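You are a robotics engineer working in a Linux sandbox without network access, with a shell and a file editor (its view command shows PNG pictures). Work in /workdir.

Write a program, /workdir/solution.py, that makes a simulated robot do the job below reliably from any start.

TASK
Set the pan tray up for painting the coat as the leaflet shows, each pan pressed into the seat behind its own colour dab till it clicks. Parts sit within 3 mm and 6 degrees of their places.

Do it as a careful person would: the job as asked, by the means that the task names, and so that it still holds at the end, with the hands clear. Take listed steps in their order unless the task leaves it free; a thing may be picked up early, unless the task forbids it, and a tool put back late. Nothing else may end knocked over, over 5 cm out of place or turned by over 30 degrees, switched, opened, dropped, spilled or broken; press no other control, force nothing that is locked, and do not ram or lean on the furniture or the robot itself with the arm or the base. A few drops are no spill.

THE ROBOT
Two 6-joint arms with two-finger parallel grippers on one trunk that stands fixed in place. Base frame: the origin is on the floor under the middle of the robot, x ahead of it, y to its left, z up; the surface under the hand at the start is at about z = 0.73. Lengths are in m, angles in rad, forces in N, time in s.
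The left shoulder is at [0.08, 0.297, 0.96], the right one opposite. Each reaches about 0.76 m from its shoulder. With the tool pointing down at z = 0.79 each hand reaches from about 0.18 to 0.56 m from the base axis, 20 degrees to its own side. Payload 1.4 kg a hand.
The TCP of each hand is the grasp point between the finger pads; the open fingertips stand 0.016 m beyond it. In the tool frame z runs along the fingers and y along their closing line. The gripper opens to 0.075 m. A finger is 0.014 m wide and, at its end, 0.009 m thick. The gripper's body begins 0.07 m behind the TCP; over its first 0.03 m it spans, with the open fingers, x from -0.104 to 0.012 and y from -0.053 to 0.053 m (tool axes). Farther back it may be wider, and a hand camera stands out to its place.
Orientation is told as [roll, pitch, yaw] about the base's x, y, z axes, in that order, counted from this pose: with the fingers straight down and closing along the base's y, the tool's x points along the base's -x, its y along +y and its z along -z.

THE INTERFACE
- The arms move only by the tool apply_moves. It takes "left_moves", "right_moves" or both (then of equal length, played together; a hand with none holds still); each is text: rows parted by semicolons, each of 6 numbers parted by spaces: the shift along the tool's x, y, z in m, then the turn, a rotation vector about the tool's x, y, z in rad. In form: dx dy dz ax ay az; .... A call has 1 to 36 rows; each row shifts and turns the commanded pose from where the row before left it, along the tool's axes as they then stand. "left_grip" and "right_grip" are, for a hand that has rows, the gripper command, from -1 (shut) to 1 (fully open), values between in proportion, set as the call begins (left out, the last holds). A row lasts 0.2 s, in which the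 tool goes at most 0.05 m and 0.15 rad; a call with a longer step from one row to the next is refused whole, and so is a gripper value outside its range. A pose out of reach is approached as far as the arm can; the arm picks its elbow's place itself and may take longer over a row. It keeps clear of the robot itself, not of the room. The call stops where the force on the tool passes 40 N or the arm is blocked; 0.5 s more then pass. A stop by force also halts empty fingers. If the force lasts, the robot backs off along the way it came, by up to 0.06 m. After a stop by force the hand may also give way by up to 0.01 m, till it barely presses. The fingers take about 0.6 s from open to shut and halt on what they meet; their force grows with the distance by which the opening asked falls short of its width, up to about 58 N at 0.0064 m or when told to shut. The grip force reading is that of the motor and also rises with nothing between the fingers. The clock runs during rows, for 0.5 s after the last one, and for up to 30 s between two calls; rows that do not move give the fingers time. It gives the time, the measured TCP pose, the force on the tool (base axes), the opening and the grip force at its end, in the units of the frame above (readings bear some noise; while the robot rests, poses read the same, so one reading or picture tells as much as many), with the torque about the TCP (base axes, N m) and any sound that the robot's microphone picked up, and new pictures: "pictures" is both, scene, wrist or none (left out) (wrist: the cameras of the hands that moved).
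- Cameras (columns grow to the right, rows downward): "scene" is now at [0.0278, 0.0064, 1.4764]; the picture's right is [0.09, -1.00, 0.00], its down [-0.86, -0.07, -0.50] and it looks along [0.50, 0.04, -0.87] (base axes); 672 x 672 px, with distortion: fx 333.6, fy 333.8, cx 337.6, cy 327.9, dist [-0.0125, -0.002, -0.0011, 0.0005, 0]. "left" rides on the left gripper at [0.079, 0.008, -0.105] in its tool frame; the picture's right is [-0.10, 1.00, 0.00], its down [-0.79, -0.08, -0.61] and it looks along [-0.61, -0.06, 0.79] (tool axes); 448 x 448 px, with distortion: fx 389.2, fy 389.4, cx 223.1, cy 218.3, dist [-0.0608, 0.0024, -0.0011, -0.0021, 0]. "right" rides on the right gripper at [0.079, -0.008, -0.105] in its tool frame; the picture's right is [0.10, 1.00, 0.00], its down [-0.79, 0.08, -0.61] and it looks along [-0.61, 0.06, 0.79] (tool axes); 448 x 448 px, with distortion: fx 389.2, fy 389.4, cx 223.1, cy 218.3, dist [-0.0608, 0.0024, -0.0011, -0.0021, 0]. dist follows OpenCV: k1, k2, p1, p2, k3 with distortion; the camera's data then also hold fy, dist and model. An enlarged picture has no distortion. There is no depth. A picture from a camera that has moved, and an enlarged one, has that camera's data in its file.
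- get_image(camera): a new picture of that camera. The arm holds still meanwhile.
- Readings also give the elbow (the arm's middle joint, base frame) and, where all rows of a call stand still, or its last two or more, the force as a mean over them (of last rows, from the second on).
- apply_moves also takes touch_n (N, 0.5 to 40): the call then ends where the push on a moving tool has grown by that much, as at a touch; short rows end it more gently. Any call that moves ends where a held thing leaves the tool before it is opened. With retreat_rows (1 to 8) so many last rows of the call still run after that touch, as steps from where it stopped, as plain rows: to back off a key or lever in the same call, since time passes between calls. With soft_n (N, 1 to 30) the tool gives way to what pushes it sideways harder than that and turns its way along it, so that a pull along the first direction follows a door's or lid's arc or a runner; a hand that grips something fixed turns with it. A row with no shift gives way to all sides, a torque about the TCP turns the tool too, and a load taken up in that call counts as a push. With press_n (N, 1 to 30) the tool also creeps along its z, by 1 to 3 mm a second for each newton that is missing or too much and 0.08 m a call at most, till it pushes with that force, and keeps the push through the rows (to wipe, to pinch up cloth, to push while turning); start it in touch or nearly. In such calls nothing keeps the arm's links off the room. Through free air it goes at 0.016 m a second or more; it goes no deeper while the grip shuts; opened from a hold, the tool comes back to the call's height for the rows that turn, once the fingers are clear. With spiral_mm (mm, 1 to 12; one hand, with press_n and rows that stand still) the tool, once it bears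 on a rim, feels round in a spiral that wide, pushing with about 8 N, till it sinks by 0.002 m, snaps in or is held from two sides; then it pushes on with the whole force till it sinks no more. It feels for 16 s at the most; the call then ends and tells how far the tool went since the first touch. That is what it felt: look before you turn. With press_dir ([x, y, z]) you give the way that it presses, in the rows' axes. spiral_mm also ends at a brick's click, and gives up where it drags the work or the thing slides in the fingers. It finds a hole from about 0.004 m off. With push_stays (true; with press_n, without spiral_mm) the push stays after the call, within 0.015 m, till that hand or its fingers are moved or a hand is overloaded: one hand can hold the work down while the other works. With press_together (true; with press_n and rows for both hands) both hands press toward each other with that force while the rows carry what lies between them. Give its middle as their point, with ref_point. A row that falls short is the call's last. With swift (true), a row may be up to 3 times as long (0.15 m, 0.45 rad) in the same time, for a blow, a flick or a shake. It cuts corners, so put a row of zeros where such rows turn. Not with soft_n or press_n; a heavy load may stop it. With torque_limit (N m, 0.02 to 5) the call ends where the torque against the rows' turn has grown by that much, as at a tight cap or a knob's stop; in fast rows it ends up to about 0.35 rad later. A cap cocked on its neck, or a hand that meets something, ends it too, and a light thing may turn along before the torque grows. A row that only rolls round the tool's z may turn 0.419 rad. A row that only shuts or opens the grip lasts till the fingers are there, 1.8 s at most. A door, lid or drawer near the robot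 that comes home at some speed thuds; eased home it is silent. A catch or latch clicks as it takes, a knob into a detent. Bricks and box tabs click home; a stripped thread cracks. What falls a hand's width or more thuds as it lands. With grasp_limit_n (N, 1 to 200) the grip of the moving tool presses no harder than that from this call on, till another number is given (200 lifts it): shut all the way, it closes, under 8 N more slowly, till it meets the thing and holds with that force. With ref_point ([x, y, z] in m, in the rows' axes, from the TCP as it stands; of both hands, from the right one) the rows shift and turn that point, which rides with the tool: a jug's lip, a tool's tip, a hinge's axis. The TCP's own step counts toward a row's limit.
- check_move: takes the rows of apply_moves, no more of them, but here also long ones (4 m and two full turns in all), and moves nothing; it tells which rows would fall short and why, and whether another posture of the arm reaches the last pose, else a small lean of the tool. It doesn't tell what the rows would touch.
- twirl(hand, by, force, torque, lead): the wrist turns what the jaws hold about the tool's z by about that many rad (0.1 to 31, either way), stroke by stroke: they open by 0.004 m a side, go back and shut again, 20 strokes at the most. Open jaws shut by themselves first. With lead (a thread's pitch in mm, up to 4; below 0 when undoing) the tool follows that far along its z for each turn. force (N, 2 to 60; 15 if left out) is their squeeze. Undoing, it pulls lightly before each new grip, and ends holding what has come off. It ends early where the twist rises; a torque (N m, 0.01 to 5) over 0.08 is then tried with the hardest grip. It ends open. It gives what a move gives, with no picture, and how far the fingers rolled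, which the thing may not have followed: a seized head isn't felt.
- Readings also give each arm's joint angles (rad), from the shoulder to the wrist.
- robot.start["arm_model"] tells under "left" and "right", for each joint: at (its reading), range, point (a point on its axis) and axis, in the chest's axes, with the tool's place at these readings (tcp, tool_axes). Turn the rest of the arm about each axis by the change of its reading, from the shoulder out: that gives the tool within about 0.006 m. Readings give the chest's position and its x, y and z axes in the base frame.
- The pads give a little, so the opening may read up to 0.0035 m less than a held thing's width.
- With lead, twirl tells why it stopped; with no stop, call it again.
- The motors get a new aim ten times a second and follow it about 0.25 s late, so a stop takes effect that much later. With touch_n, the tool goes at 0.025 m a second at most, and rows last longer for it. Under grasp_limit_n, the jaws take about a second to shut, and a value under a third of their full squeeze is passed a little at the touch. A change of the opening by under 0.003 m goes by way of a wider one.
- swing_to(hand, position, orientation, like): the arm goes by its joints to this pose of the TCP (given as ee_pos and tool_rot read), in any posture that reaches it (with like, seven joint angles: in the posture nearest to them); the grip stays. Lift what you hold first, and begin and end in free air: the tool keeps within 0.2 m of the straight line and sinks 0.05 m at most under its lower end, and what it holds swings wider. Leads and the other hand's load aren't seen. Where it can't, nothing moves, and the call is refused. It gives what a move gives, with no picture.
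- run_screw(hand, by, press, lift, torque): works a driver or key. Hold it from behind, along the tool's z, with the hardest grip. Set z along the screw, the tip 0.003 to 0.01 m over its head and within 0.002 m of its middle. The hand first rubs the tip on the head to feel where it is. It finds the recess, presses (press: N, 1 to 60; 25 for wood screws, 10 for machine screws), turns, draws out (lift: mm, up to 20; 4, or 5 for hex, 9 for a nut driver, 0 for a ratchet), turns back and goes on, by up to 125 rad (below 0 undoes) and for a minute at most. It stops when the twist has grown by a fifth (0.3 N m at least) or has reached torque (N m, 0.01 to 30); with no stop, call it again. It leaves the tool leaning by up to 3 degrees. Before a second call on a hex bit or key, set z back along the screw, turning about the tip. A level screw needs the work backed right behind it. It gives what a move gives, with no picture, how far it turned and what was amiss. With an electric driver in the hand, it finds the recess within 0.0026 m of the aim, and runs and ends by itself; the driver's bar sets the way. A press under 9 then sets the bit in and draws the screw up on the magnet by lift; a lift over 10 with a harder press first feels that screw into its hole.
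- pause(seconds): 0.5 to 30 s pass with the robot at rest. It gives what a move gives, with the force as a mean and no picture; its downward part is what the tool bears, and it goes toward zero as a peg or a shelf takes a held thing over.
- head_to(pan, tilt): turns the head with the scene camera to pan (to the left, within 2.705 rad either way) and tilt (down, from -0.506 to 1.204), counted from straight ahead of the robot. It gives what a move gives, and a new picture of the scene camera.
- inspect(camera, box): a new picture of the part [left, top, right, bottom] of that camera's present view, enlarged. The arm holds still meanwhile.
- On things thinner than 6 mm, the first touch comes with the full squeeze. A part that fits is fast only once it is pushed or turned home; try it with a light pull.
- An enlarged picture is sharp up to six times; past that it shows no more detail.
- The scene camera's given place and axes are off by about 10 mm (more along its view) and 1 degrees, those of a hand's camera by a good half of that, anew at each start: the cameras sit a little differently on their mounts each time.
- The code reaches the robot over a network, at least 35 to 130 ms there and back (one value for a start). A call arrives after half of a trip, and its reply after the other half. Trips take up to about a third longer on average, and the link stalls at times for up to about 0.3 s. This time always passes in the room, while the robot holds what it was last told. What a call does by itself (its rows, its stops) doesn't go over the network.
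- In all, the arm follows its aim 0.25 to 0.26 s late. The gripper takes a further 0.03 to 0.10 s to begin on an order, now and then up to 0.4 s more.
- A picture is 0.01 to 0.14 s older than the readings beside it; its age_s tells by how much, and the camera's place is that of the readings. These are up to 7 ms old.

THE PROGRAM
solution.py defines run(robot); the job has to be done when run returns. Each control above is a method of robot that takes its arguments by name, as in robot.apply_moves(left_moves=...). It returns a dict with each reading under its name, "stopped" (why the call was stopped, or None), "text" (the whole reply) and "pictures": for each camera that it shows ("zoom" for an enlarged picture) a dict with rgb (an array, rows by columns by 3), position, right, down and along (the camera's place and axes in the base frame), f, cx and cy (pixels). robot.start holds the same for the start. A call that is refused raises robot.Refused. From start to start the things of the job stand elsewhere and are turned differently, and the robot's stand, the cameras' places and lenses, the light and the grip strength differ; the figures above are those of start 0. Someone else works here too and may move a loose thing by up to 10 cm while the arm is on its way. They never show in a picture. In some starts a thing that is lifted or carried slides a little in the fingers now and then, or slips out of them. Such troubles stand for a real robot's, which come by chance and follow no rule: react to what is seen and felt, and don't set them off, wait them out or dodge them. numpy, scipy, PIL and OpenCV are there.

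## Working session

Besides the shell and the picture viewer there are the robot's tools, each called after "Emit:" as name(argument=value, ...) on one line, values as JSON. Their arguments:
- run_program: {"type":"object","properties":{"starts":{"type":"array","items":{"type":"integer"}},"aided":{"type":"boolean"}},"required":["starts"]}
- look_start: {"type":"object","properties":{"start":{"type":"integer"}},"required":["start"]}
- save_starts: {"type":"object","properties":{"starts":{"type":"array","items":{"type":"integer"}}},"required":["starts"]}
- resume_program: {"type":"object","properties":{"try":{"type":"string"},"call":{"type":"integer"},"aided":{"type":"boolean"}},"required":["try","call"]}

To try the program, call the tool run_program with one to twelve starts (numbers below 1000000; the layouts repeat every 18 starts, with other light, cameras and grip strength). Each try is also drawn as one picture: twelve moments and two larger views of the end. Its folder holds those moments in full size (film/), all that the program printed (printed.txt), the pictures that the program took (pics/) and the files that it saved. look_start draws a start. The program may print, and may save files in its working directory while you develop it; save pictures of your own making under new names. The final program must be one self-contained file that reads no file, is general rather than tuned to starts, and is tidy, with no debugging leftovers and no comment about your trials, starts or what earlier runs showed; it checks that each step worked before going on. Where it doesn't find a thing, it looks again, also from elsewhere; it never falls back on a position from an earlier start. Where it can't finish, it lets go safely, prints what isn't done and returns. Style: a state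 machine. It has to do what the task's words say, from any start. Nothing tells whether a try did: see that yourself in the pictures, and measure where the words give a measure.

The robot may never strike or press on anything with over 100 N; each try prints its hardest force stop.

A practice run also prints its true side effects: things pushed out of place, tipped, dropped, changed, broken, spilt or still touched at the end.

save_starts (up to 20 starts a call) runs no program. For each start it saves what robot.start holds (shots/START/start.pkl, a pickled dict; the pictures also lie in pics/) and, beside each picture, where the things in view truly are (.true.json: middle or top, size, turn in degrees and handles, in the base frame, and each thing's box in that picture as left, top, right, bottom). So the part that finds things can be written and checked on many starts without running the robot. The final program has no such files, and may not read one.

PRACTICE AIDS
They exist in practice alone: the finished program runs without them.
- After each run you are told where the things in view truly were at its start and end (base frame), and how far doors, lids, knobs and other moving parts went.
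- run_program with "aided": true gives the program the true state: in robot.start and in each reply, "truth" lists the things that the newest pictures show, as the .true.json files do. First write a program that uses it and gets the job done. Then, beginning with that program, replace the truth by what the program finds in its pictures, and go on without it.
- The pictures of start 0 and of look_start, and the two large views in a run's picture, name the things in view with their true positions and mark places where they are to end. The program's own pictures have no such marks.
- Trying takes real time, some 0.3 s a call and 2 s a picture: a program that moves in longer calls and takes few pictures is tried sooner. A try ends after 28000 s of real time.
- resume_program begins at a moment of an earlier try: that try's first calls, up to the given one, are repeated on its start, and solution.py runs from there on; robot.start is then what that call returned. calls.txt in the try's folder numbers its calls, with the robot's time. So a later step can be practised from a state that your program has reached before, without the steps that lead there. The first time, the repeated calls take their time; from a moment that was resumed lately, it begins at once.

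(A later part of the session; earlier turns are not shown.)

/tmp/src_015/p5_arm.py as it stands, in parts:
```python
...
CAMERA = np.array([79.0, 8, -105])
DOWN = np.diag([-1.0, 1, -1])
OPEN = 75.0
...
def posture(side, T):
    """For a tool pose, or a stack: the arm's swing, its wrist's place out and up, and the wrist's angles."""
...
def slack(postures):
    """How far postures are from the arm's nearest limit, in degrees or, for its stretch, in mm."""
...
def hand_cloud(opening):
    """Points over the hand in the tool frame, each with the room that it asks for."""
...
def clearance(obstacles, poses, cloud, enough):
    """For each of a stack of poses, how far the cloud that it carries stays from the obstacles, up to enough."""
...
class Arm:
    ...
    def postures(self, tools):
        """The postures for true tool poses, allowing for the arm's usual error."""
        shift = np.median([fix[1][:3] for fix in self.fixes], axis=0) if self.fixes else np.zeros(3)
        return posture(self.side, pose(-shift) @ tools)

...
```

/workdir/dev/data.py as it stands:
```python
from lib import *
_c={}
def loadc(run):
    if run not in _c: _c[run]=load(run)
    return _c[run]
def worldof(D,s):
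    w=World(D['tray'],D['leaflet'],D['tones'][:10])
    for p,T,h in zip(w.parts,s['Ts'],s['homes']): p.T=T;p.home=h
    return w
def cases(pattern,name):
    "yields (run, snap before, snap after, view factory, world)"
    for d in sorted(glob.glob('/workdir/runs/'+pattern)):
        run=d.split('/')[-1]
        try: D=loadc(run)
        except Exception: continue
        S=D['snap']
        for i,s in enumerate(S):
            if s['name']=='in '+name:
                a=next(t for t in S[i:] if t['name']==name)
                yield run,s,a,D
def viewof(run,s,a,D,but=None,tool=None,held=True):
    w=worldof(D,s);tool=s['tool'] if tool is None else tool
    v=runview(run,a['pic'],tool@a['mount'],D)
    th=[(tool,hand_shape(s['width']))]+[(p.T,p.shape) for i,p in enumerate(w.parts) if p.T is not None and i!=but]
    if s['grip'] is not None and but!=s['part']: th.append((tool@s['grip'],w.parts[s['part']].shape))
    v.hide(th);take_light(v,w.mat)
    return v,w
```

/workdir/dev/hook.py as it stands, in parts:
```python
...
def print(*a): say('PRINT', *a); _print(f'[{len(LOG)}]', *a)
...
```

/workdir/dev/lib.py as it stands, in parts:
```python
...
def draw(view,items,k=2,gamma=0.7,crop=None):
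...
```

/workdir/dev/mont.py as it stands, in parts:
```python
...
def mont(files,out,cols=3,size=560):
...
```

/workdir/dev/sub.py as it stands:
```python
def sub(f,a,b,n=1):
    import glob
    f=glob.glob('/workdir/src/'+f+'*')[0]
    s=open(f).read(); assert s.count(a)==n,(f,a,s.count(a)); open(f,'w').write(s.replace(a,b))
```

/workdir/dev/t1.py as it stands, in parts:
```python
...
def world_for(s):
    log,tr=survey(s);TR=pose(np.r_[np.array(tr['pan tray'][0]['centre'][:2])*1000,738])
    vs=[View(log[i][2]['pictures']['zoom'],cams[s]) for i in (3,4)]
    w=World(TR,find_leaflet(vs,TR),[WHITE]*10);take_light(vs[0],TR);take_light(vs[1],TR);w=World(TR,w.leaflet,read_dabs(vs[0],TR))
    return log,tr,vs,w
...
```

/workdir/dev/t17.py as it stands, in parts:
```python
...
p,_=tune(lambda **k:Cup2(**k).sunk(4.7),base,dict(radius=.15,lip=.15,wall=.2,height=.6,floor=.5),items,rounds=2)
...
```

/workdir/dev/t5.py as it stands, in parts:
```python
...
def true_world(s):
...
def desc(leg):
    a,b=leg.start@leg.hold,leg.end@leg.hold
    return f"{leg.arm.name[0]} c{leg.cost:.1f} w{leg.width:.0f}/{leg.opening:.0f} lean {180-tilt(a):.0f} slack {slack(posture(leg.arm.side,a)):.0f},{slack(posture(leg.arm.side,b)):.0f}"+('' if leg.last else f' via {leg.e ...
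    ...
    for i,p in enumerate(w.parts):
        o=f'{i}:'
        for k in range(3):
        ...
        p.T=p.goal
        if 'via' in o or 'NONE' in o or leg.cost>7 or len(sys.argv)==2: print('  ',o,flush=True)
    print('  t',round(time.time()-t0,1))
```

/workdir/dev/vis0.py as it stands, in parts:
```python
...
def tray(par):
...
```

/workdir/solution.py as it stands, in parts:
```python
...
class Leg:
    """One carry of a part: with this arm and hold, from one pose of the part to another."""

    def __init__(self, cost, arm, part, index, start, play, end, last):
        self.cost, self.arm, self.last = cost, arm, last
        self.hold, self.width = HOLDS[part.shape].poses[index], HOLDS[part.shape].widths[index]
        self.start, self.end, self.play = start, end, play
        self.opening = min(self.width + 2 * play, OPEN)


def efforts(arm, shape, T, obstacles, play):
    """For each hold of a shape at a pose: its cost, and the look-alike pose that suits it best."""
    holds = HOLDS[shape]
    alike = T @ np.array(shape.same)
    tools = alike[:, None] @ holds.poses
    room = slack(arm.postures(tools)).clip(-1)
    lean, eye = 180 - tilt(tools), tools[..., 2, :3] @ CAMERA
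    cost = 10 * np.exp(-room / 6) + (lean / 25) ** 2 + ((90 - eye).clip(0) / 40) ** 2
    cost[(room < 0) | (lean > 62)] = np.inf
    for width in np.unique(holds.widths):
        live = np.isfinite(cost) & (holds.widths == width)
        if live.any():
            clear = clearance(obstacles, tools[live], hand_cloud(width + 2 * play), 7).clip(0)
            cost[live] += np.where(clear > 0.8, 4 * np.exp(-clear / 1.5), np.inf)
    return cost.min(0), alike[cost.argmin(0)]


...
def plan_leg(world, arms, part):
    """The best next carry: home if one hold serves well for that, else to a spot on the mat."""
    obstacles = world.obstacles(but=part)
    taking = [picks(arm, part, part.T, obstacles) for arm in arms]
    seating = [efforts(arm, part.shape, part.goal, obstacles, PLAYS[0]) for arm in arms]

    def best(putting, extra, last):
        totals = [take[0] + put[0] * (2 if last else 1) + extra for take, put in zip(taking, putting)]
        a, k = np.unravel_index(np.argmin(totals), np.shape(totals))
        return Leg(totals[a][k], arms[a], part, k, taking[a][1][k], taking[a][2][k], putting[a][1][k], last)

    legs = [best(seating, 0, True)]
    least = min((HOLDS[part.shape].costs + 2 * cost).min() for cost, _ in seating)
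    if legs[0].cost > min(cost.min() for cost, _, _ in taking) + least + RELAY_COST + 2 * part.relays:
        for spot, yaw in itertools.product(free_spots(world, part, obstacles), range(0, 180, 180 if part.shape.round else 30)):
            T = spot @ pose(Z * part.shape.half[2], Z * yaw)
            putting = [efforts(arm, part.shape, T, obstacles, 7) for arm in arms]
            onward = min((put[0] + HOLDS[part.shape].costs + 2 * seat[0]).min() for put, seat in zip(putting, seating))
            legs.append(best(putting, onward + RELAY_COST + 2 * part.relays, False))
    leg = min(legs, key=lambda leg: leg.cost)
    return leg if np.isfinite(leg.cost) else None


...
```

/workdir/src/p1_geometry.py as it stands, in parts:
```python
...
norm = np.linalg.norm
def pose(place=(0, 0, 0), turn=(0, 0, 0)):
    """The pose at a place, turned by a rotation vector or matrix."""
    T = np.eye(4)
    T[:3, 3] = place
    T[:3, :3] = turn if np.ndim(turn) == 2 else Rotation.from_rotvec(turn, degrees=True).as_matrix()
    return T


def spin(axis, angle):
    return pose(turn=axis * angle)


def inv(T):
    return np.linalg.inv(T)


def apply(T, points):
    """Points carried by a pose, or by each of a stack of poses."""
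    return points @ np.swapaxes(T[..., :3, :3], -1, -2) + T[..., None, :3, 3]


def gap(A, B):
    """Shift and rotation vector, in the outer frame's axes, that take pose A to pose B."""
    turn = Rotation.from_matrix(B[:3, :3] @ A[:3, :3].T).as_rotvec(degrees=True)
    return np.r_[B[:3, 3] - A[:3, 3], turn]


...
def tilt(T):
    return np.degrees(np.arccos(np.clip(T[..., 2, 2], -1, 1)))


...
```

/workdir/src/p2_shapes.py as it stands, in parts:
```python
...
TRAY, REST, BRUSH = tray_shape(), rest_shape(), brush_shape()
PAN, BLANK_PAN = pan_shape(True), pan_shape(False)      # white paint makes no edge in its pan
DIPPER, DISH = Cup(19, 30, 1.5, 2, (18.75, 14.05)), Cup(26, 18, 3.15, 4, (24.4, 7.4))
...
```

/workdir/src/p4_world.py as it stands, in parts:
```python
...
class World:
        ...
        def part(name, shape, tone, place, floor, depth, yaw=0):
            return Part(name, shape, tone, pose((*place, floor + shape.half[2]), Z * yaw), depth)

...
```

```bash
cd /workdir; cat > src/p6_plan.py <<'E'


# ---------------------------------------------------------------------------------- planning

PLAYS = (1.8, 2.8, 4, 6)                    # how far each finger may open to let go
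PICK_PLAYS = np.array((7, 3.5, 2.2))        # and to get round a part
SEAT_WEIGHT, MAT_WEIGHT = 2.5, 0.5          # how much an awkward hand counts there
RELAY_COST = 4.0
STRAINED = 9.0                              # a pick that costs more calls for the finer holds
# The part of a shape that the pads may bear on, and the axes along which they close, with a cost.
PINCHES = {PAN: (PAN.half, [(Y, 0), (X, 0.5)]), REST: (REST.half, [(Y, 0), (X, 1.5)]),
           DIPPER: ((4, 19, 15), [(Y, 0)]), DISH: ((4, 26, 9), [(Y, 0)]), BRUSH: ((40, 5, 3), [(Y, 0)])}
HOLD = np.dtype([("pose", float, (4, 4)), ("width", float), ("cost", float), ("skew", float),
                 ("start", float, (4, 4)), ("play", float)])


@functools.cache
def holds_of(shape, fine):
    """The ways to pinch a shape. A scant pinch costs more; skew is how far it lies beside the middle."""
    face, axes = PINCHES[shape]
    pad = np.array([(x, 0, z) for x in np.arange(-6.5, 7) for z in np.arange(-7.5, 16)])
    angles = range(0, 360, 5 if fine else 10)
    tips = itertools.product((-8, -4, 0, 4, 8), np.arange(-16, 10, 2)) if fine else zip(itertools.repeat(0), np.arange(-6, 10, 1.25))
    found = []
    for (axis, extra), angle, (aside, depth) in itertools.product(axes, angles, tips):
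        H = spin(Z, 90 * axis[0]) @ spin(Y, angle) @ pose((aside, 0, depth - 16))
        touched = apply(H, pad)
        touched = touched[(abs(touched) <= face).all(1)]
        if len(touched) > 25:
            skew = norm(touched[:, :2].mean(0))
            found.append((H, 2 * shape.half @ axis, extra + 2 * np.log(250 / len(touched)) + skew / 8, skew, pose(), 0))
    return np.array(found, HOLD)


class Leg:
    """One carry of a part: with this arm and hold, from one pose of the part to another."""

    def __init__(self, cost, arm, pick, end, last):
        self.cost, self.arm, self.pick, self.end, self.last = cost, arm, pick, end, last
        self.hold, self.width, self.start, self.play = (pick[key][0] for key in ("pose", "width", "start", "play"))
        self.opening = min(self.width + 2 * self.play, OPEN)


def efforts(arm, shape, holds, T, obstacles, play):
    """For each hold of a shape at a pose: its cost, and the look-alike pose that suits it best."""
    alike = T @ np.array(shape.same)
    tools = alike[:, None] @ holds["pose"]
    room = slack(arm.postures(tools)).clip(-1)
    lean, eye = 180 - tilt(tools), tools[..., 2, :3] @ CAMERA
    cost = 10 * np.exp(-room / 6) + (lean / 25) ** 2 + ((90 - eye).clip(0) / 40) ** 2
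    cost[(room < 0) | (lean > 62) | (cost > cost.min(0) + 4)] = np.inf
    for width in np.unique(holds["width"]):
        live = np.isfinite(cost) & (holds["width"] == width)
        if live.any():
            clear = clearance(obstacles, tools[live], hand_cloud(width + 2 * play), 7).clip(0)
            cost[live] += np.where(clear > 0.8, 4 * np.exp(-clear / 1.5), np.inf)
    return cost.min(0), alike[cost.argmin(0)]


def cheapest(holds, count):
    return holds[np.argsort(holds["cost"])[:count]]


def picks(arm, part, obstacles, fine):
    """The holds with the cost of taking a part up by them, its look-alike pose and each finger's play."""
    holds = holds_of(part.shape, fine).copy()
    costs, starts = map(np.array, zip(*(efforts(arm, part.shape, holds, part.T, obstacles, play) for play in PICK_PLAYS)))
    costs += 14 / PICK_PLAYS[:, None] - 2
    choice = costs.argmin(0), np.arange(len(holds))
    holds["cost"] += costs[choice]
    holds["start"], holds["play"] = starts[choice], PICK_PLAYS[choice[0]]
    turns = (holds["start"] @ holds["pose"])[:, :3, :3]
    for failed_arm, tool in part.failed:
        holds["cost"] += 3 * (failed_arm is arm) * (np.sum(turns * tool[:3, :3], axis=(1, 2)) > 2.95)
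    return cheapest(holds, 400)


def carrying(arm, part, holds, T, obstacles, last):
    """The cheapest carry to a pose by one of these holds."""
    cost, ends = efforts(arm, part.shape, holds, T, obstacles, PLAYS[0] if last else PICK_PLAYS[0])
    totals = holds["cost"] + (SEAT_WEIGHT * cost + (holds["skew"] / 5) ** 2 if last else MAT_WEIGHT * cost)
    k = totals.argmin()
    return Leg(totals[k], arm, holds[[k]], ends[k], last)


def landings(world, part, obstacles, stance):
    """Poses of a part at roomy places on the mat, handy for both arms."""
    spots = np.array([world.mat @ pose((x, y, 0)) for x in range(-150, 136, 15) for y in range(-320, 321, 20)])
    standing = [(T, np.add(half, Z * 40), is_round) for T, half, is_round in obstacles[2:]]
    room = clearance(standing, spots, np.array([[0, 0, 0, part.shape.half.max()]]), 30)
    merit = room - 0.06 * norm(spots[:, :2, 3] - (380, 0), axis=1)
    chosen = []
    for k in np.argsort(-merit):
        if room[k] > 6 and len(chosen) < 7 and all(norm(spots[k] - other) > 60 for other in chosen):
            chosen.append(spots[k])
    height = -apply(stance, part.bulk)[:, 2].min()
    yaws = range(0, 360 if stance[2, 2] < 0.5 or part.shape is BRUSH else 1 if part.shape.round else 180, 30)
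    return [spot @ pose(Z * height, Z * yaw) @ stance for spot in chosen for yaw in yaws]


def plan_leg(world, arms, part):
    """The best next carry: home if one hold serves well for that, else to a spot on the mat."""
    obstacles = world.obstacles(but=part)
    for fine in (False, True):
        taking = {arm: picks(arm, part, obstacles, fine) for arm in arms}
        easiest = min(holds["cost"][0] for holds in taking.values())
        if easiest < STRAINED:
            break
    legs = [carrying(arm, part, holds, part.goal, obstacles, True) for arm, holds in taking.items()]
    seating = {arm: holds_of(part.shape, False).copy() for arm in arms}
    for arm, holds in seating.items():
        holds["cost"] += SEAT_WEIGHT * efforts(arm, part.shape, holds, part.goal, obstacles, PLAYS[0])[0]
    detour = RELAY_COST + 2 * part.relays
    if min(leg.cost for leg in legs) > easiest + detour + min(holds["cost"].min() for holds in seating.values()):
        for T in landings(world, part, obstacles, pose()):
            onward = min(((holds := cheapest(seating[arm], 100))["cost"]
                          + efforts(arm, part.shape, holds, T, obstacles, PICK_PLAYS[0])[0]).min() for arm in arms)
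            for arm, holds in taking.items():
                legs.append(carrying(arm, part, holds, T, obstacles, False))
                legs[-1].cost += detour + onward
    if tilt(part.T) > 135 and part.shape is not BRUSH:      # upside down: first onto its side
        legs = [carrying(arm, part, holds, T, obstacles, False) for arm, holds in taking.items()
                for T in landings(world, part, obstacles, part.shape.stances[1])]
    return best_of(legs)


def plan_put_down(world, part, leg):
    """A carry that frees the hand of what it holds: to the mat, or else back to where it was."""
    obstacles = world.obstacles(but=part)
    legs = [carrying(leg.arm, part, leg.pick, T, obstacles, False) for T in landings(world, part, obstacles, pose())]
    return best_of(legs) or Leg(0, leg.arm, leg.pick, leg.start, False)


def best_of(legs):
    return min((leg for leg in legs if np.isfinite(leg.cost)), key=lambda leg: leg.cost, default=None)
E
cd dev; python3 - <<'E'
from sub import sub
sub('p1','import copy\n','import copy\nimport functools\n')
sub('p5',"points += [(79, y, -105, 24) for y in (-8, 8)] + [(x, 0, -112, 22) for x in (30, 55)]","points += [(83, y, -110, 20) for y in (-8, 8)] + [(x, 0, -112, 22) for x in (30, 55)]")
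E
sed -i "s/if 'via' in o or 'NONE' in o or leg.cost>7/if 'via' in o or 'NONE' in o or leg.cost>11/; s/o=f'{i}:'/o=f'{i}:';t1=time.time()/; s/print('  ',o,flush=True)/print('  ',o,f't{time.time()-t1:.0f}',flush=True)/" t5.py; python3 --version
(OMP_NUM_THREADS=1 timeout 570 python3 t5.py 0 1 2 3 4 5 6 7 8 > /tmp/o1 2>&1 &  OMP_NUM_THREADS=1 timeout 570 python3 t5.py 9 10 11 12 13 14 15 16 17 >/tmp/o2 2>&1; wait); cat /tmp/o1 /tmp/o2 | sed 's/lean /L/g; s/slack /s/g'
```

```text
Python 3.13.15
L 0 [450.  30.]
   10: [r c15.7 w38/52 L40 s13,53 via [300.  30.]] [r c2.0 w38/52 L0 s44,20] t3
  t 8.2
L 1 [550.  30.]
   0: [l c19.7 w24/38 L30 s3,37] t1
   1: [l c15.1 w24/38 L30 s39,23] t0
   2: [l c21.0 w24/38 L30 s56,9] t0
   3: [l c25.3 w24/38 L40 s45,29] t1
   4: [l c29.4 w24/38 L0 s32,52 via [400. 170.]] [r c26.0 w24/38 L40 s58,20] t2
   8: [l c14.6 w24/38 L30 s36,45] t0
   9: [l c15.1 w24/38 L30 s77,23] t0
   10: [r c12.5 w38/52 L30 s71,15] t0
   11: [r c26.6 w38/52 L50 s7,50 via [400.  10.]] [r c4.9 w38/52 L20 s65,25] t3
   13: NONE [685. -30. 750.] t3
  t 12.0
L 2 [500. 130.]
   10: [r c13.3 w38/52 L30 s69,13] t2
   13: [r c18.4 w8/22 L45 s12,58 via [350. 170.]] [l c0.9 w8/22 L0 s55,40] t1
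  t 6.8
L 3 [550.  80.]
   0: [l c14.0 w24/38 L30 s53,51] t0
   1: [l c14.6 w24/38 L30 s37,41] t0
   2: [l c14.8 w24/38 L30 s37,28] t0
   3: [l c17.1 w24/38 L30 s59,14] t0
   4: [l c25.2 w24/38 L40 s45,36] t1
   8: [l c14.7 w24/38 L30 s30,65] t0
   9: [l c11.5 w24/38 L20 s57,12] t0
   10: [r c19.4 w38/52 L40 s61,36] t0
   11: [r c19.9 w38/52 L40 s17,79] t2
   13: [r c5.6 w8/22 L0 s22,30 via [400.   0.]] [l c1.2 w8/22 L0 s37,26] t2
  t 8.5
L 4 [550. -20.]
   0: [l c15.1 w24/38 L30 s77,19] t0
   1: [l c25.2 w24/38 L40 s48,41] t2
   2: [l c25.8 w24/38 L40 s46,22] t2
   3: [l c28.8 w24/38 L0 s34,51 via [400. 160.]] [r c25.4 w24/38 L40 s61,27] t2
   4: [l c27.8 w24/38 L0 s28,44 via [400.  80.]] [r c23.1 w24/38 L30 s64,7] t2
   7: [l c14.7 w24/38 L30 s36,38] t0
   8: [l c16.7 w24/38 L30 s22,15] t0
   9: [l c15.0 w34/48 L0 s20,41 via [400.  80.]] [r c8.9 w24/38 L20 s56,22] t2
   11: [r c16.6 w38/52 L40 s27,59 via [400.   0.]] [r c3.9 w38/52 L10 s35,15] t2
  t 12.9
L 5 [550.  80.]
   0: [l c14.0 w24/38 L30 s75,51] t0
   1: [l c14.6 w24/38 L30 s37,41] t0
   2: [l c14.8 w24/38 L30 s57,28] t0
   3: [l c17.1 w24/38 L30 s59,14] t0
   4: [l c25.2 w24/38 L40 s45,36] t1
   8: [l c22.9 w34/48 L40 s33,55 via [400.   0.]] [l c8.4 w24/38 L20 s60,30] t2
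   9: [l c11.6 w24/38 L20 s31,12] t0
   10: [l c16.8 w38/52 L24 s22,20] t1
   11: [r c39.0 w38/52 L55 s6,57 via [400.  80.]] [r c10.2 w38/52 L30 s64,47] t2
   13: [r c14.5 w54/68 L38 s24,48 via [400. 160.]] [l c1.2 w8/22 L0 s46,26] t2
  t 9.5
L 6 [500.  80.]
   4: [l c13.9 w34/48 L20 s43,8] t0
   13: [r c6.9 w8/22 L20 s24,55 via [350.  80.]] [l c1.0 w8/22 L0 s51,37] t2
  t 6.9
L 7 [400.  30.]
  t 5.6
L 8 [450. -20.]
   3: [l c13.6 w24/38 L0 s52,55 via [300.  80.]] [r c8.3 w24/38 L20 s53,34] t2
   4: [l c13.1 w24/38 L0 s49,47 via [300.   0.]] [r c7.6 w34/48 L10 s56,12] t2
  t 9.1
L 9 [450.  80.]
   11: [r c11.6 w38/52 L30 s13,74] t2
   13: [r c5.0 w8/22 L0 s40,44 via [300.   0.]] [l c0.9 w8/22 L0 s48,45] t2
  t 9.0
L 10 [500. -20.]
   1: [l c11.5 w34/48 L20 s40,10] t0
   2: [l c15.0 w24/38 L30 s29,26] t0
   3: [l c19.5 w24/38 L0 s44,50 via [350.  80.]] [r c14.7 w24/38 L30 s61,31] t2
   4: [l c15.9 w24/38 L0 s41,32 via [350. -80.]] [r c10.7 w34/48 L20 s44,12] t2
   8: [l c12.9 w24/38 L20 s7,18] t0
   9: [l c10.6 w24/38 L0 s21,41 via [350.   0.]] [r c4.9 w34/48 L10 s52,25] t2
   11: [r c14.5 w38/52 L34 s19,47 via [350.   0.]] [r c1.4 w38/52 L0 s43,28] t2
   13: NONE [ 739. -350.  742.] t3
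  t 13.7
L 11 [550.  30.]
   0: [l c14.0 w24/38 L30 s75,37] t0
   1: [l c15.1 w24/38 L30 s34,23] t0
   2: [l c21.0 w24/38 L30 s56,9] t0
   3: [l c25.3 w24/38 L40 s45,29] t1
   4: [l c29.4 w24/38 L0 s32,50 via [400. 150.]] [r c26.0 w24/38 L40 s62,20] t2
   8: [l c14.6 w24/38 L30 s36,45] t0
   9: [l c15.1 w24/38 L30 s77,23] t0
   10: [r c11.5 w38/52 L24 s24,15] t1
   13: [r c9.7 w8/22 L20 s9,28 via [400.  10.]] [l c2.0 w8/22 L10 s49,40] t2
  t 9.0
L 12 [350.  30.]
  t 6.1
L 13 [400.  80.]
  t 6.1
L 14 [450.  80.]
   11: [r c15.4 w38/52 L40 s17,46 via [300. -20.]] [r c1.4 w38/52 L0 s50,28] t4
   13: [r c6.8 w8/22 L20 s27,52 via [300.  80.]] [l c0.9 w8/22 L0 s54,45] t2
  t 9.8
L 15 [550.  30.]
   0: [l c14.0 w24/38 L30 s52,37] t0
   1: [l c15.1 w24/38 L30 s40,23] t0
   2: [l c21.0 w24/38 L30 s56,9] t0
   3: [l c25.3 w24/38 L40 s45,29] t1
   4: [l c29.4 w24/38 L0 s32,50 via [400. 150.]] [r c26.0 w24/38 L40 s62,20] t2
   8: [l c14.6 w24/38 L30 s36,45] t0
   9: [l c15.1 w24/38 L30 s77,23] t0
   10: [r c30.1 w38/52 L44 s14,52 via [400.  70.]] [r c12.5 w38/52 L30 s65,15] t3
  t 8.6
L 16 [450. -20.]
   3: [l c13.6 w24/38 L0 s52,51 via [300.  20.]] [r c8.3 w24/38 L20 s56,34] t2
   4: [l c13.1 w24/38 L0 s49,49 via [300.  20.]] [r c7.6 w34/48 L10 s55,12] t2
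  t 9.3
L 17 [450. -20.]
   3: [l c13.6 w24/38 L0 s52,55 via [300.  80.]] [r c8.3 w24/38 L20 s53,34] t2
   4: [l c13.1 w24/38 L0 s49,47 via [300.   0.]] [r c7.6 w34/48 L10 s56,12] t2
   12: [r c13.5 w52/66 L30 s18,54] t2
  t 10.1
```

```bash
cd /workdir/dev; cat > t26.py <<'E'
from t5 import *
for s in (1,10):
    w,arms=true_world(s);p=w.parts[13]
    for q in w.parts[:13]: q.T=q.goal
    print(s,p.T[:3,3],gap(pose(),p.T)[3:],'tray',w.tray[:2,3],'leaf',(inv(w.leaflet)@p.T)[:3,3])
    obs=w.obstacles(but=p)
    for arm in arms:
        H=holds_of(REST,True);tools=((p.T@np.array(REST.same))[:,None]@H['pose']).reshape(-1,4,4);W=np.tile(H['width'],2)
        sl=slack(arm.postures(tools));lean=180-tilt(tools)
        for wd in (8,54):
          for lo in range(30,80,5):
            m=np.where((W==wd)&(lean>lo-1)&(lean<lo+1))[0];m=m[np.argsort(-sl[m])[:60]]
            cl=np.array([clearance([o],tools[m],hand_cloud(wd+7),20) for o in obs]);c=cl.min(0);k=np.argmax(np.minimum(sl[m],c*3))
            if sl[m[k]]>-25: print('  ',arm.name,wd,lo,'slack',sl[m[k]].round(0),'clear',c[k].round(1),'obs',cl[:,k].argmin())
log,tr,vs,w=world_for(1);a=draw(vs[1],[],k=2,crop=(200,180,200));log,tr,vs,w=world_for(10);mont([a,draw(vs[1],[],k=2,crop=(350,180,200))],'/tmp/a.png',2,800)
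E
OMP_NUM_THREADS=1 python3 t26.py
```

```text
1 [685. -30. 750.] [  -0.   -0. -114.] tray [550.  30.] leaf [-83.55 -57.86 -17.67]
   left 54 45 slack -22.0 clear -5.4 obs 29
   left 54 50 slack -9.0 clear -6.9 obs 29
   left 54 55 slack 8.0 clear -19.9 obs 29
   left 54 60 slack 23.0 clear -22.5 obs 17
   left 54 65 slack 36.0 clear -35.5 obs 17
   left 54 70 slack 44.0 clear -45.7 obs 15
   right 8 35 slack -15.0 clear 4.3 obs 31
   right 8 40 slack -16.0 clear 3.0 obs 31
   right 8 45 slack -17.0 clear -1.2 obs 1
   right 8 50 slack -16.0 clear 1.8 obs 31
   right 8 55 slack -4.0 clear -1.1 obs 1
   right 8 60 slack 1.0 clear -4.0 obs 1
   right 8 65 slack 13.0 clear -16.8 obs 1
   right 8 70 slack 23.0 clear -29.9 obs 1
   right 8 75 slack 30.0 clear -43.7 obs 1
   right 54 45 slack -21.0 clear -12.9 obs 17
   right 54 60 slack -15.0 clear -22.5 obs 17
   right 54 65 slack -5.0 clear -35.5 obs 17
   right 54 70 slack 3.0 clear -45.7 obs 15
10 [ 739. -350.  742.] [  -0.   -0. -134.] tray [500. -20.] leaf [  14.44 -275.87   19.96]
   right 8 45 slack -24.0 clear -1.2 obs 0
   right 8 50 slack -20.0 clear -6.5 obs 0
   right 8 55 slack -14.0 clear -17.6 obs 0
   right 8 60 slack -18.0 clear -5.4 obs 0
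   right 8 65 slack -10.0 clear -16.8 obs 0
   right 8 70 slack -1.0 clear -29.9 obs 0
   right 8 75 slack 6.0 clear -43.7 obs 0
   right 54 35 slack -19.0 clear -4.0 obs 36
   right 54 40 slack -20.0 clear -5.1 obs 36
   right 54 45 slack -22.0 clear -6.5 obs 36
   right 54 50 slack -19.0 clear -6.2 obs 36
   right 54 55 slack -10.0 clear -4.0 obs 1
   right 54 60 slack 4.0 clear -16.0 obs 1
   right 54 65 slack 14.0 clear -29.0 obs 1
   right 54 70 slack 21.0 clear -42.7 obs 1
   right 54 75 slack 26.0 clear -48.1 obs 1
```

View /tmp/a.png

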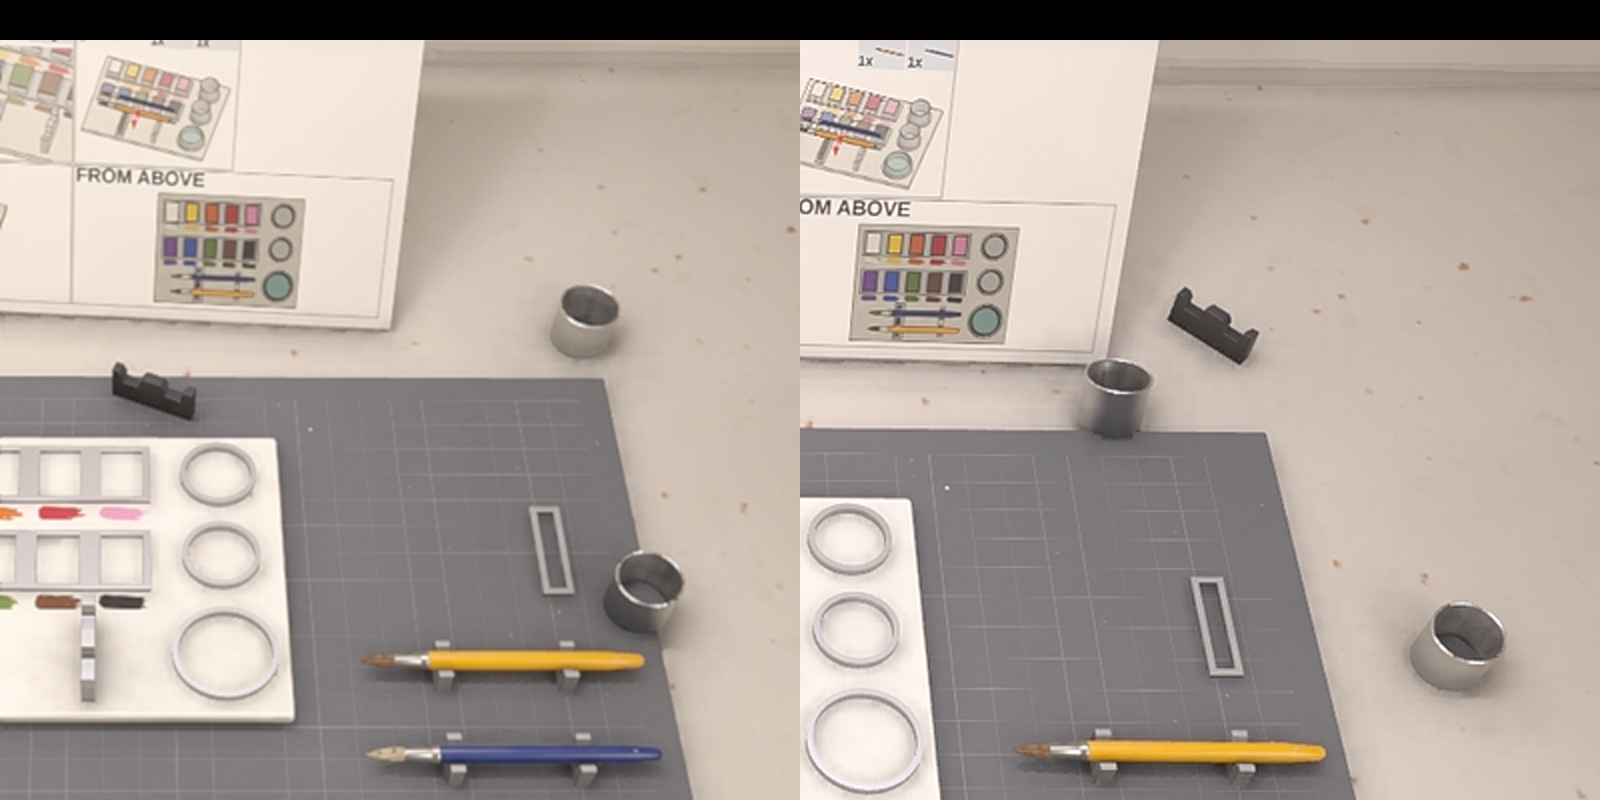

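```bash
cd /workdir/dev; python3 - <<'E'
from sub import sub
s=open('/workdir/src/p6_plan.py').read()
a=s.index('HOLD = np.dtype');b=s.index('def cheapest')
s=s[:a]+'''# The tool's pose on a part and the width between the pads: once shut, and as the fingers go round it.
HOLD = np.dtype([("pose", float, (4, 4)), ("width", float), ("entry", float, (4, 4)), ("gape", float),
                 ("cost", float), ("skew", float), ("start", float, (4, 4)), ("play", float)])


@functools.cache
def holds_of(shape, fine):
    """The ways to pinch a shape. A scant pinch costs more; skew is how far it lies beside the middle."""
    face, axes = PINCHES[shape]
    pad = np.array([(x, 0, z) for x in np.arange(-6.5, 7) for z in np.arange(-7.5, 16)])
    grid = ((range(0, 360, 5), range(-8, 9, 4), range(-16, 10, 2)) if fine
            else (range(0, 360, 10), [0], np.arange(-6, 10, 1.25)))
    found = []
    for (axis, extra), angle, aside, depth in itertools.product(axes, *grid):
        H = spin(Z, 90 * axis[0]) @ spin(Y, angle) @ pose((aside, 0, depth - 16))
        touched = apply(H, pad)
        touched = touched[(abs(touched) <= face).all(1)]
        if len(touched) > 25:
            middle, width = touched.mean(0), 2 * shape.half @ axis
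            cost = extra + 2 * np.log(250 / len(touched)) + norm(middle[:2]) / 8
            # The thin brush rest may be met at a slant: it swivels as the pads close.
            for slant in (0, 13, -13, 26, -26) if fine and shape is REST and axis is Y and H[2, 2] < 0 else [0]:
                entry = pose(middle, Z * slant) @ pose(-middle) @ H
                found.append((H, width, entry, width + 0.8 * abs(slant), cost + abs(slant) / 4, norm(middle[:2]), pose(), 0))
    return np.array(found, HOLD)


class Leg:
    """One carry of a part: with this arm and hold, from one pose of the part to another."""

    def __init__(self, cost, arm, pick, end, last):
        self.cost, self.arm, self.pick, self.end, self.last = cost, arm, pick, end, last
        self.hold, self.width, self.entry, self.start, self.play = pick[["pose", "width", "entry", "start", "play"]][0]
        self.opening = min(pick["gape"][0] + 2 * self.play, OPEN)


def efforts(arm, shape, holds, T, obstacles, play, entering=False):
    """For each hold of a shape at a pose: its cost, and the look-alike pose that suits it best."""
    poses, widths = (holds["entry"], holds["gape"]) if entering else (holds["pose"], holds["width"])
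    alike = T @ np.array(shape.same)
    tools = alike[:, None] @ poses
    room = slack(arm.postures(tools)).clip(-1)
    lean, eye = 180 - tilt(tools), tools[..., 2, :3] @ CAMERA
    cost = 10 * np.exp(-room / 6) + (lean / 25) ** 2 + ((90 - eye).clip(0) / 40) ** 2
    cost[(room < 0) | (lean > 62) | (cost > cost.min(0) + 4)] = np.inf
    for width in np.unique(widths):
        live = np.isfinite(cost) & (widths == width)
        if live.any():
            clear = clearance(obstacles, tools[live], hand_cloud(width + 2 * play), 7).clip(0)
            cost[live] += np.where(clear > 0.8, 4 * np.exp(-clear / 1.5), np.inf)
    return cost.min(0), alike[cost.argmin(0)]


'''+s[b:]
open('/workdir/src/p6_plan.py','w').write(s)
sub('p6',"part.T, obstacles, play) for play in PICK_PLAYS","part.T, obstacles, play, True) for play in PICK_PLAYS")
sub('p6','turns = (holds["start"] @ holds["pose"])','turns = (holds["start"] @ holds["entry"])')
E
sed -i 's/a,b=leg.start@leg.hold/a,b=leg.start@leg.entry/' t5.py; OMP_NUM_THREADS=1 timeout 570 python3 t5.py 1 10 2 5 11| grep "13:"
```

```text
   13: [r c27.9 w8/43 lean 50 slack 10,48 via [400. 190.]] [l c2.0 w8/22 lean 10 slack 60,40] t5
   13: [r c29.1 w8/43 lean 50 slack 9,57 via [365. 160.]] [l c1.2 w8/22 lean 0 slack 54,26] t1
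   13: [r c18.4 w8/22 lean 45 slack 12,58 via [350. 170.]] [l c0.9 w8/22 lean 0 slack 55,40] t1
   13: [r c14.5 w54/68 lean 38 slack 24,48 via [400. 160.]] [l c1.2 w8/22 lean 0 slack 46,26] t1
   13: [r c9.7 w8/22 lean 20 slack 9,28 via [400.  10.]] [l c2.0 w8/22 lean 10 slack 49,40] t1
```

```bash
cd /workdir; grep -n "PRINT" runs/015_start{6,8,16}/trace.txt | cut -c1-140 | head -30; grep -n -m1 -B16 "does not get" runs/015_start8/trace.txt | cut -c1-170;  grep -n -m2 -B14 "does not get" runs/015_start6/trace.txt | cut -c1-170
```

```text
runs/015_start6/trace.txt:180:[445 t619.6] PRINT pan 2 of the front row: it does not go into its seat
runs/015_start6/trace.txt:271:[668 t922.4] PRINT pan 4 of the front row: it does not go into its seat
runs/015_start6/trace.txt:274:[672 t930.4] PRINT pan 4 of the front row: the left hand does not get to its aim
runs/015_start6/trace.txt:277:[676 t937.5] PRINT pan 4 of the front row: the left hand does not get to its aim
runs/015_start6/trace.txt:280:[680 t943.0] PRINT pan 4 of the front row: the left hand does not get to its aim
runs/015_start6/trace.txt:283:[684 t948.4] PRINT pan 4 of the front row: the left hand does not get to its aim
runs/015_start6/trace.txt:286:[688 t953.7] PRINT pan 4 of the front row: the left hand does not get to its aim
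runs/015_start6/trace.txt:294:[710 t1004.9] PRINT pan 4 of the front row: the left hand does not get to its aim
runs/015_start6/trace.txt:351:[833 t1203.0] PRINT pan 4 of the front row: the left hand does not get to its aim
runs/015_start6/trace.txt:354:[837 t1211.3] PRINT pan 4 of the front row: the left hand does not get to its aim
runs/015_start6/trace.txt:357:[842 t1217.9] PRINT pan 4 of the front row: the left hand does not get to its aim
runs/015_start6/trace.txt:360:[847 t1223.9] PRINT pan 4 of the front row: the left hand does not get to its aim
runs/015_start6/trace.txt:363:[851 t1229.3] PRINT pan 4 of the front row: the left hand does not get to its aim
runs/015_start6/trace.txt:366:[855 t1234.0] PRINT pan 4 of the front row: the left hand does not get to its aim
runs/015_start6/trace.txt:369:[859 t1238.8] PRINT pan 4 of the front row: the left hand does not get to its aim
runs/015_start6/trace.txt:372:[864 t1244.3] PRINT pan 4 of the front row: the left hand does not get to its aim
runs/015_start6/trace.txt:375:[868 t1249.5] PRINT pan 4 of the front row: the left hand does not get to its aim
runs/015_start6/trace.txt:378:[872 t1254.4] PRINT pan 4 of the front row: the left hand does not get to its aim
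runs/015_start6/trace.txt:381:[877 t1260.1] PRINT pan 4 of the front row: the left hand does not get to its aim
runs/015_start6/trace.txt:384:[882 t1266.0] PRINT pan 4 of the front row: the left hand does not get to its aim
runs/015_start6/trace.txt:387:[887 t1271.8] PRINT pan 4 of the front row: the left hand does not get to its aim
runs/015_start6/trace.txt:390:[892 t1277.9] PRINT pan 4 of the front row: the left hand does not get to its aim
runs/015_start6/trace.txt:393:[897 t1283.8] PRINT pan 4 of the front row: the left hand does not get to its aim
runs/015_start6/trace.txt:396:[902 t1290.0] PRINT pan 4 of the front row: the left hand does not get to its aim
runs/015_start6/trace.txt:399:[907 t1295.9] PRINT pan 4 of the front row: the left hand does not get to its aim
runs/015_start6/trace.txt:402:[911 t1301.4] PRINT pan 4 of the front row: the left hand does not get to its aim
runs/015_start6/trace.txt:405:[915 t1306.5] PRINT pan 4 of the front row: the left hand does not get to its aim
runs/015_start6/trace.txt:408:[920 t1312.0] PRINT pan 4 of the front row: the left hand does not get to its aim
runs/015_start6/trace.txt:411:[924 t1317.1] PRINT pan 4 of the front row: the left hand does not get to its aim
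runs/015_start6/trace.txt:414:[929 t1322.9] PRINT pan 4 of the front row: the left hand does not get to its aim
14-[26 t74.8]   feel 0.96 w 22.4 grip-plan [-4.3 -0.4  0.9 -0.2  5.3 -0.2]
15-[26 t74.8]   bearing 0.90 d [ 0.5 -0.1  0.6  0.1  0.2 -0. ] off [ 0.8 -0.   9.3  0.   0.2  0.2]
16-[43 t92.0]   sink 17 miss [ 1.4 -0.4 -1.9] lead [ -9.1   2.5 -21.8] Fz 5.7
17-[44 t92.0]   feel 0.71 w 22.4 grip-plan [-4.2 -0.5  0.8 -0.   5.5 -0.2]
18-[44 t92.0]   bearing 0.87 d [ 0.2 -0.5  1.   0.1 -0.1 -0. ] off [ 1.7 -1.  -0.8 -0.3 -0.4 -0. ]
19-[48 t97.9]   MOVE {} F [1.3, -0.3, 10.7] w 0.0224  heard: snap
20-[48 t97.9]   sink 4 miss [-0.1 -0.6 -0.6] lead [ -8.7   3.1 -33.2] Fz 10.7
21-[49 t99.2]   pressed: clicked True offers 0
22-[53 t103.4]   bearing 0.89 d [-1.   0.3 -1.2 -0.  -0.1  0. ] 
23-[53 t103.4]   check 0.94 off [ 1.3 -0.6 -2.  -0.5  2.4 -0.1] home True
24-[53 t103.4] == pan 2 of the back row at [318. 171. 745.] tilt 0: left c6.8 w24/38 lean 20 slack 31,50 
25-[55 t108.1]   spot 0.91 d [ 0.5 -0.2  1.6  0.1  0.4  0. ] err [-7.3  1.6  2.9 -0.8 -2.1 -1.5]
26-[58 t111.5]   spot 0.85 d [0.  0.2 0.5 0.  0.1 0. ] err [-7.   1.8  3.4 -0.8 -2.  -1.5]
27-[63 t117.1]   feel 0.83 w 22.5 grip-plan [ -1.5  -0.3  -3.8  -0.1 -12.2  -0. ]
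28-[65 t121.8]   feel 0.64 w 22.5 grip-plan [ -1.3  -0.1  -3.6  -0.1 -11.9   0. ]
29-[65 t121.8]   bearing 0.84 d [ 18.  -11.1  21.5  -2.3  -3.6  -0.2] off [ 5.4 -4.4 48.8 -1.4 -2.5 -0. ]
30:[66 t126.1] PRINT pan 2 of the back row: the left hand does not get to its aim
260-[639 t891.3]   bearing 0.95 d [-0.8 -0.  -0.7 -0.   0.1  0. ] off [ 0.6 -0.2  7.7  0.3  1.3  0. ]
261-[649 t902.7]   sink 10 miss [-1.2  0.6  4.4] lead [  5.6   0.4 -21.6] Fz 5.6
262-[650 t902.7]   feel 0.86 w 22.8 grip-plan [-2.8 -0.2 -7.   0.6 -9.1 -0.1]
263-[650 t902.7]   bearing 0.94 d [-0.2 -1.3  0.6 -0.   0.1 -0.2] off [ 1.5 -0.6  4.6  0.1  1.3 -0.4]
264-[652 t905.9]   pressed: clicked False offers 7
265-[653 t905.9]   feel 0.89 w 22.8 grip-plan [-2.5 -0.3 -6.7  0.4 -8.3  0.2]
266-[653 t905.9]   bearing 0.94 d [ 0.8  0.9  0.1  0.1 -0.1  0.2] off [ 0.3 -1.8 11.6  0.1  1.6 -0.6]
267-[666 t920.4]   sink 13 miss [ 0.8 -0.2  3.9] lead [ -4.5   1.9 -22.2] Fz 6.4
268-[667 t920.4]   feel 0.87 w 22.8 grip-plan [-2.8 -0.3 -6.6  0.7 -8.3  0.1]
269-[667 t920.4]   bearing 0.91 d [ 1.  -0.5  0.5 -0.1  0.  -0. ] off [-0.8 -0.8  4.5 -0.5 -0.3  0.1]
270-[668 t922.4]   pressed: clicked False offers 8
271-[668 t922.4] PRINT pan 4 of the front row: it does not go into its seat
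272-[670 t928.3]   recover
273-[671 t928.3]   feel 0.79 w 22.8 grip-plan [-2.4 -0.2 -6.6  0.6 -7.8  0.2]
274:[672 t930.4] PRINT pan 4 of the front row: the left hand does not get to its aim
275-[674 t935.4]   recover
276-[675 t935.4]   feel 0.69 w 22.8 grip-plan [-2.3 -0.2 -6.7  0.5 -7.6  0.2]
277:[676 t937.5] PRINT pan 4 of the front row: the left hand does not get to its aim
```

```bash
cd /workdir; sed -n 215,232p runs/015_start6/trace.txt | cut -c1-170; cd dev; cat > t27.py <<'E'
from data import *
run=sys.argv[1];D=loadc(run)
for i in range(int(sys.argv[2])-1,int(sys.argv[3])):
    n,k,r=D['log'][i]
    arm=next((a for a in ('left','right') if a+'_moves' in k),None)
    if not arm: print(i+1,n);continue
    rows=np.array([[float(x) for x in row.split()] for row in k[arm+'_moves'].split(';')])
    T=pose(1000*np.array(r[arm+'_ee_pos']),Rotation.from_euler('xyz',r[arm+'_tool_rot']).as_matrix()@DOWN)
    print(i+1,arm,len(rows),'cmd',(T[:3,:3]@rows.sum(0)[:3]*1000).round(1),'at',T[:3,3].round(1),'F',r[arm+'_contact_force'],'w',r[arm+'_width'],'slack',slack(posture(1 if arm=='left' else -1,T)).round(0),(r.get('stopped') or '')[:60],r.get('heard',''))
E
python3 t27.py 015_start6 668 681; python3 t27.py 015_start8 62 68
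```

```text
[539 t782.0]   feel 0.70 w 22.8 grip-plan [-1.5 -0.2 -4.4  0.1 -1.2 -0.3]
[539 t782.0]   bearing 0.94 d [ 1.1 -2.1 -0.3 -0.1  0.1 -0. ] off [ 2.   0.5 27.6  0.   0.1  0.1]
[542 t786.4]   feel 0.69 w 22.8 grip-plan [-1.5 -0.2 -4.4  0.1 -1.2 -0.3]
[542 t786.4]   bearing 0.91 d [ 0.8  0.9  0.3  0.  -0.   0.2] off [ 0.1  0.6  6.4 -0.1 -0.2  0.2]
[550 t796.7]   sink 8 miss [ 0.4 -0.2  2.5] lead [ -0.8   0.  -21.4] Fz 4.9
[551 t796.7]   feel 0.74 w 22.8 grip-plan [-1.1 -0.1 -4.2  0.1  0.1 -0.3]
[551 t796.7]   bearing 0.90 d [ 0.3  0.3  0.5  0.  -0.2  0.1] off [ 0.4  0.2  2.7 -0.1  1.  -0. ]
[553 t799.9]   pressed: clicked False offers 1
[554 t799.9]   feel 0.69 w 22.8 grip-plan [-1.1 -0.2 -4.2  0.1  0.3 -0.3]
[554 t799.9]   bearing 0.92 d [-0.3 -0.1 -0.6 -0.1  0.1 -0.1] off [-1.   1.1  4.9  0.2  1.5 -0. ]
[564 t812.5]   sink 10 miss [ 0.5 -0.   1.9] lead [ -3.    1.2 -20.9] Fz 5.2
[565 t812.5]   feel 0.72 w 22.8 grip-plan [-0.9 -0.1 -4.4  0.   0.3 -0.3]
[565 t812.5]   bearing 0.90 d [ 0.2 -0.5  0.9 -0.  -0.1 -0.1] off [ 0.6 -0.4  2.9 -0.1 -0.3  0.1]
[567 t815.6]   pressed: clicked False offers 2
[568 t815.6]   feel 0.89 w 22.8 grip-plan [ -3.4  -0.3  -7.2   0.1 -11.3  -0.3]
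[568 t815.6]   bearing 0.92 d [-0.2  0.5 -0.8 -0.1  0.1 -0. ] off [  2.5  -0.9  12.    0.2 -11.8   0.1]
[572 t820.1]   feel 0.85 w 22.8 grip-plan [ -3.   -0.2  -7.    0.2 -10.2  -0.3]
[572 t820.1]   bearing 0.94 d [ 0.4 -0.3 -0.7  0.2 -0.1  0.1] off [ 0.1 -0.3  6.1 -0.1  1.   0. ]
668 left 3 cmd [ 3.2 -1.4 15.4] at [501.5  80.7 769.7] F [1.8, -0.5, 0.2] w 0.0228 slack 27.0  
669 left 5 cmd [ 2.4 -0.7 25.2] at [501.7  80.7 786.9] F [0.5, 0.0, -0.7] w 0.0228 slack 25.0  
670 left 18 cmd [ 16.6 298.3 -20.5] at [562.9 358.6 787.4] F [5.3, 1.7, -1.9] w 0.0228 slack -3.0  
671 get_image
672 left 5 cmd [ 33.2   5.8 -20.5] at [577.4 361.7 801.5] F [-3.6, 0.2, 0.0] w 0.0228 slack -4.0  
673 left 9 cmd [-18.   -1.9  55.8] at [548.7 356.5 841.7] F [-6.9, -0.5, -0.6] w 0.0228 slack 16.0  
674 left 8 cmd [ 47.1   8.3 -77.7] at [570.2 362.7 771.6] F [-1.8, 0.2, -0.1] w 0.0228 slack -4.0  
675 get_image
676 left 4 cmd [25.8  2.  -7.3] at [580.7 363.4 778.5] F [-1.2, -0.4, 0.2] w 0.0228 slack -4.0  
677 left 6 cmd [-15.5  -1.3  33.5] at [560.4 361.9 805. ] F [-6.8, -0.7, -0.9] w 0.0228 slack 15.0  
678 left 6 cmd [ 36.8   2.9 -39.4] at [572.4 363.2 777.7] F [3.0, 1.0, 0.5] w 0.0228 slack -4.0  
679 get_image
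680 left 4 cmd [ 24.2   1.6 -12.7] at [584.7 365.2 789.1] F [-3.0, 0.2, 1.3] w 0.0228 slack -4.0  
681 left 7 cmd [-11.5   0.5  44.1] at [559.  363.4 813.4] F [0.0, -0.2, -3.3] w 0.0228 slack 19.0  
62 left 4 cmd [ 1.7 -1.5 20.7] at [312.6 171.9 774.5] F [0.5, 0.8, -0.6] w 0.0225 slack 34.0  
63 get_image
64 left 14 cmd [ 207.4 -117.   -11.8] at [502.2  60.4 796.9] F [2.9, -1.7, 1.0] w 0.0225 slack -4.0  
65 get_image
66 left 5 cmd [ -2.2   2.3 -33.9] at [506.7  58.9 779.2] F [-1.7, 0.7, 3.6] w 0.0225 slack -3.0  
67 left 7 cmd [13.  -7.3 41.4] at [516.5  53.4 796.3] F [-2.5, 1.0, 2.7] w 0.0225 slack -4.0  
68 left 18 cmd [-201.9  118.1  -10.8] at [306.3 174.7 767.2] F [-1.0, 0.0, 1.1] w 0.0225 slack 47.0  pop
```

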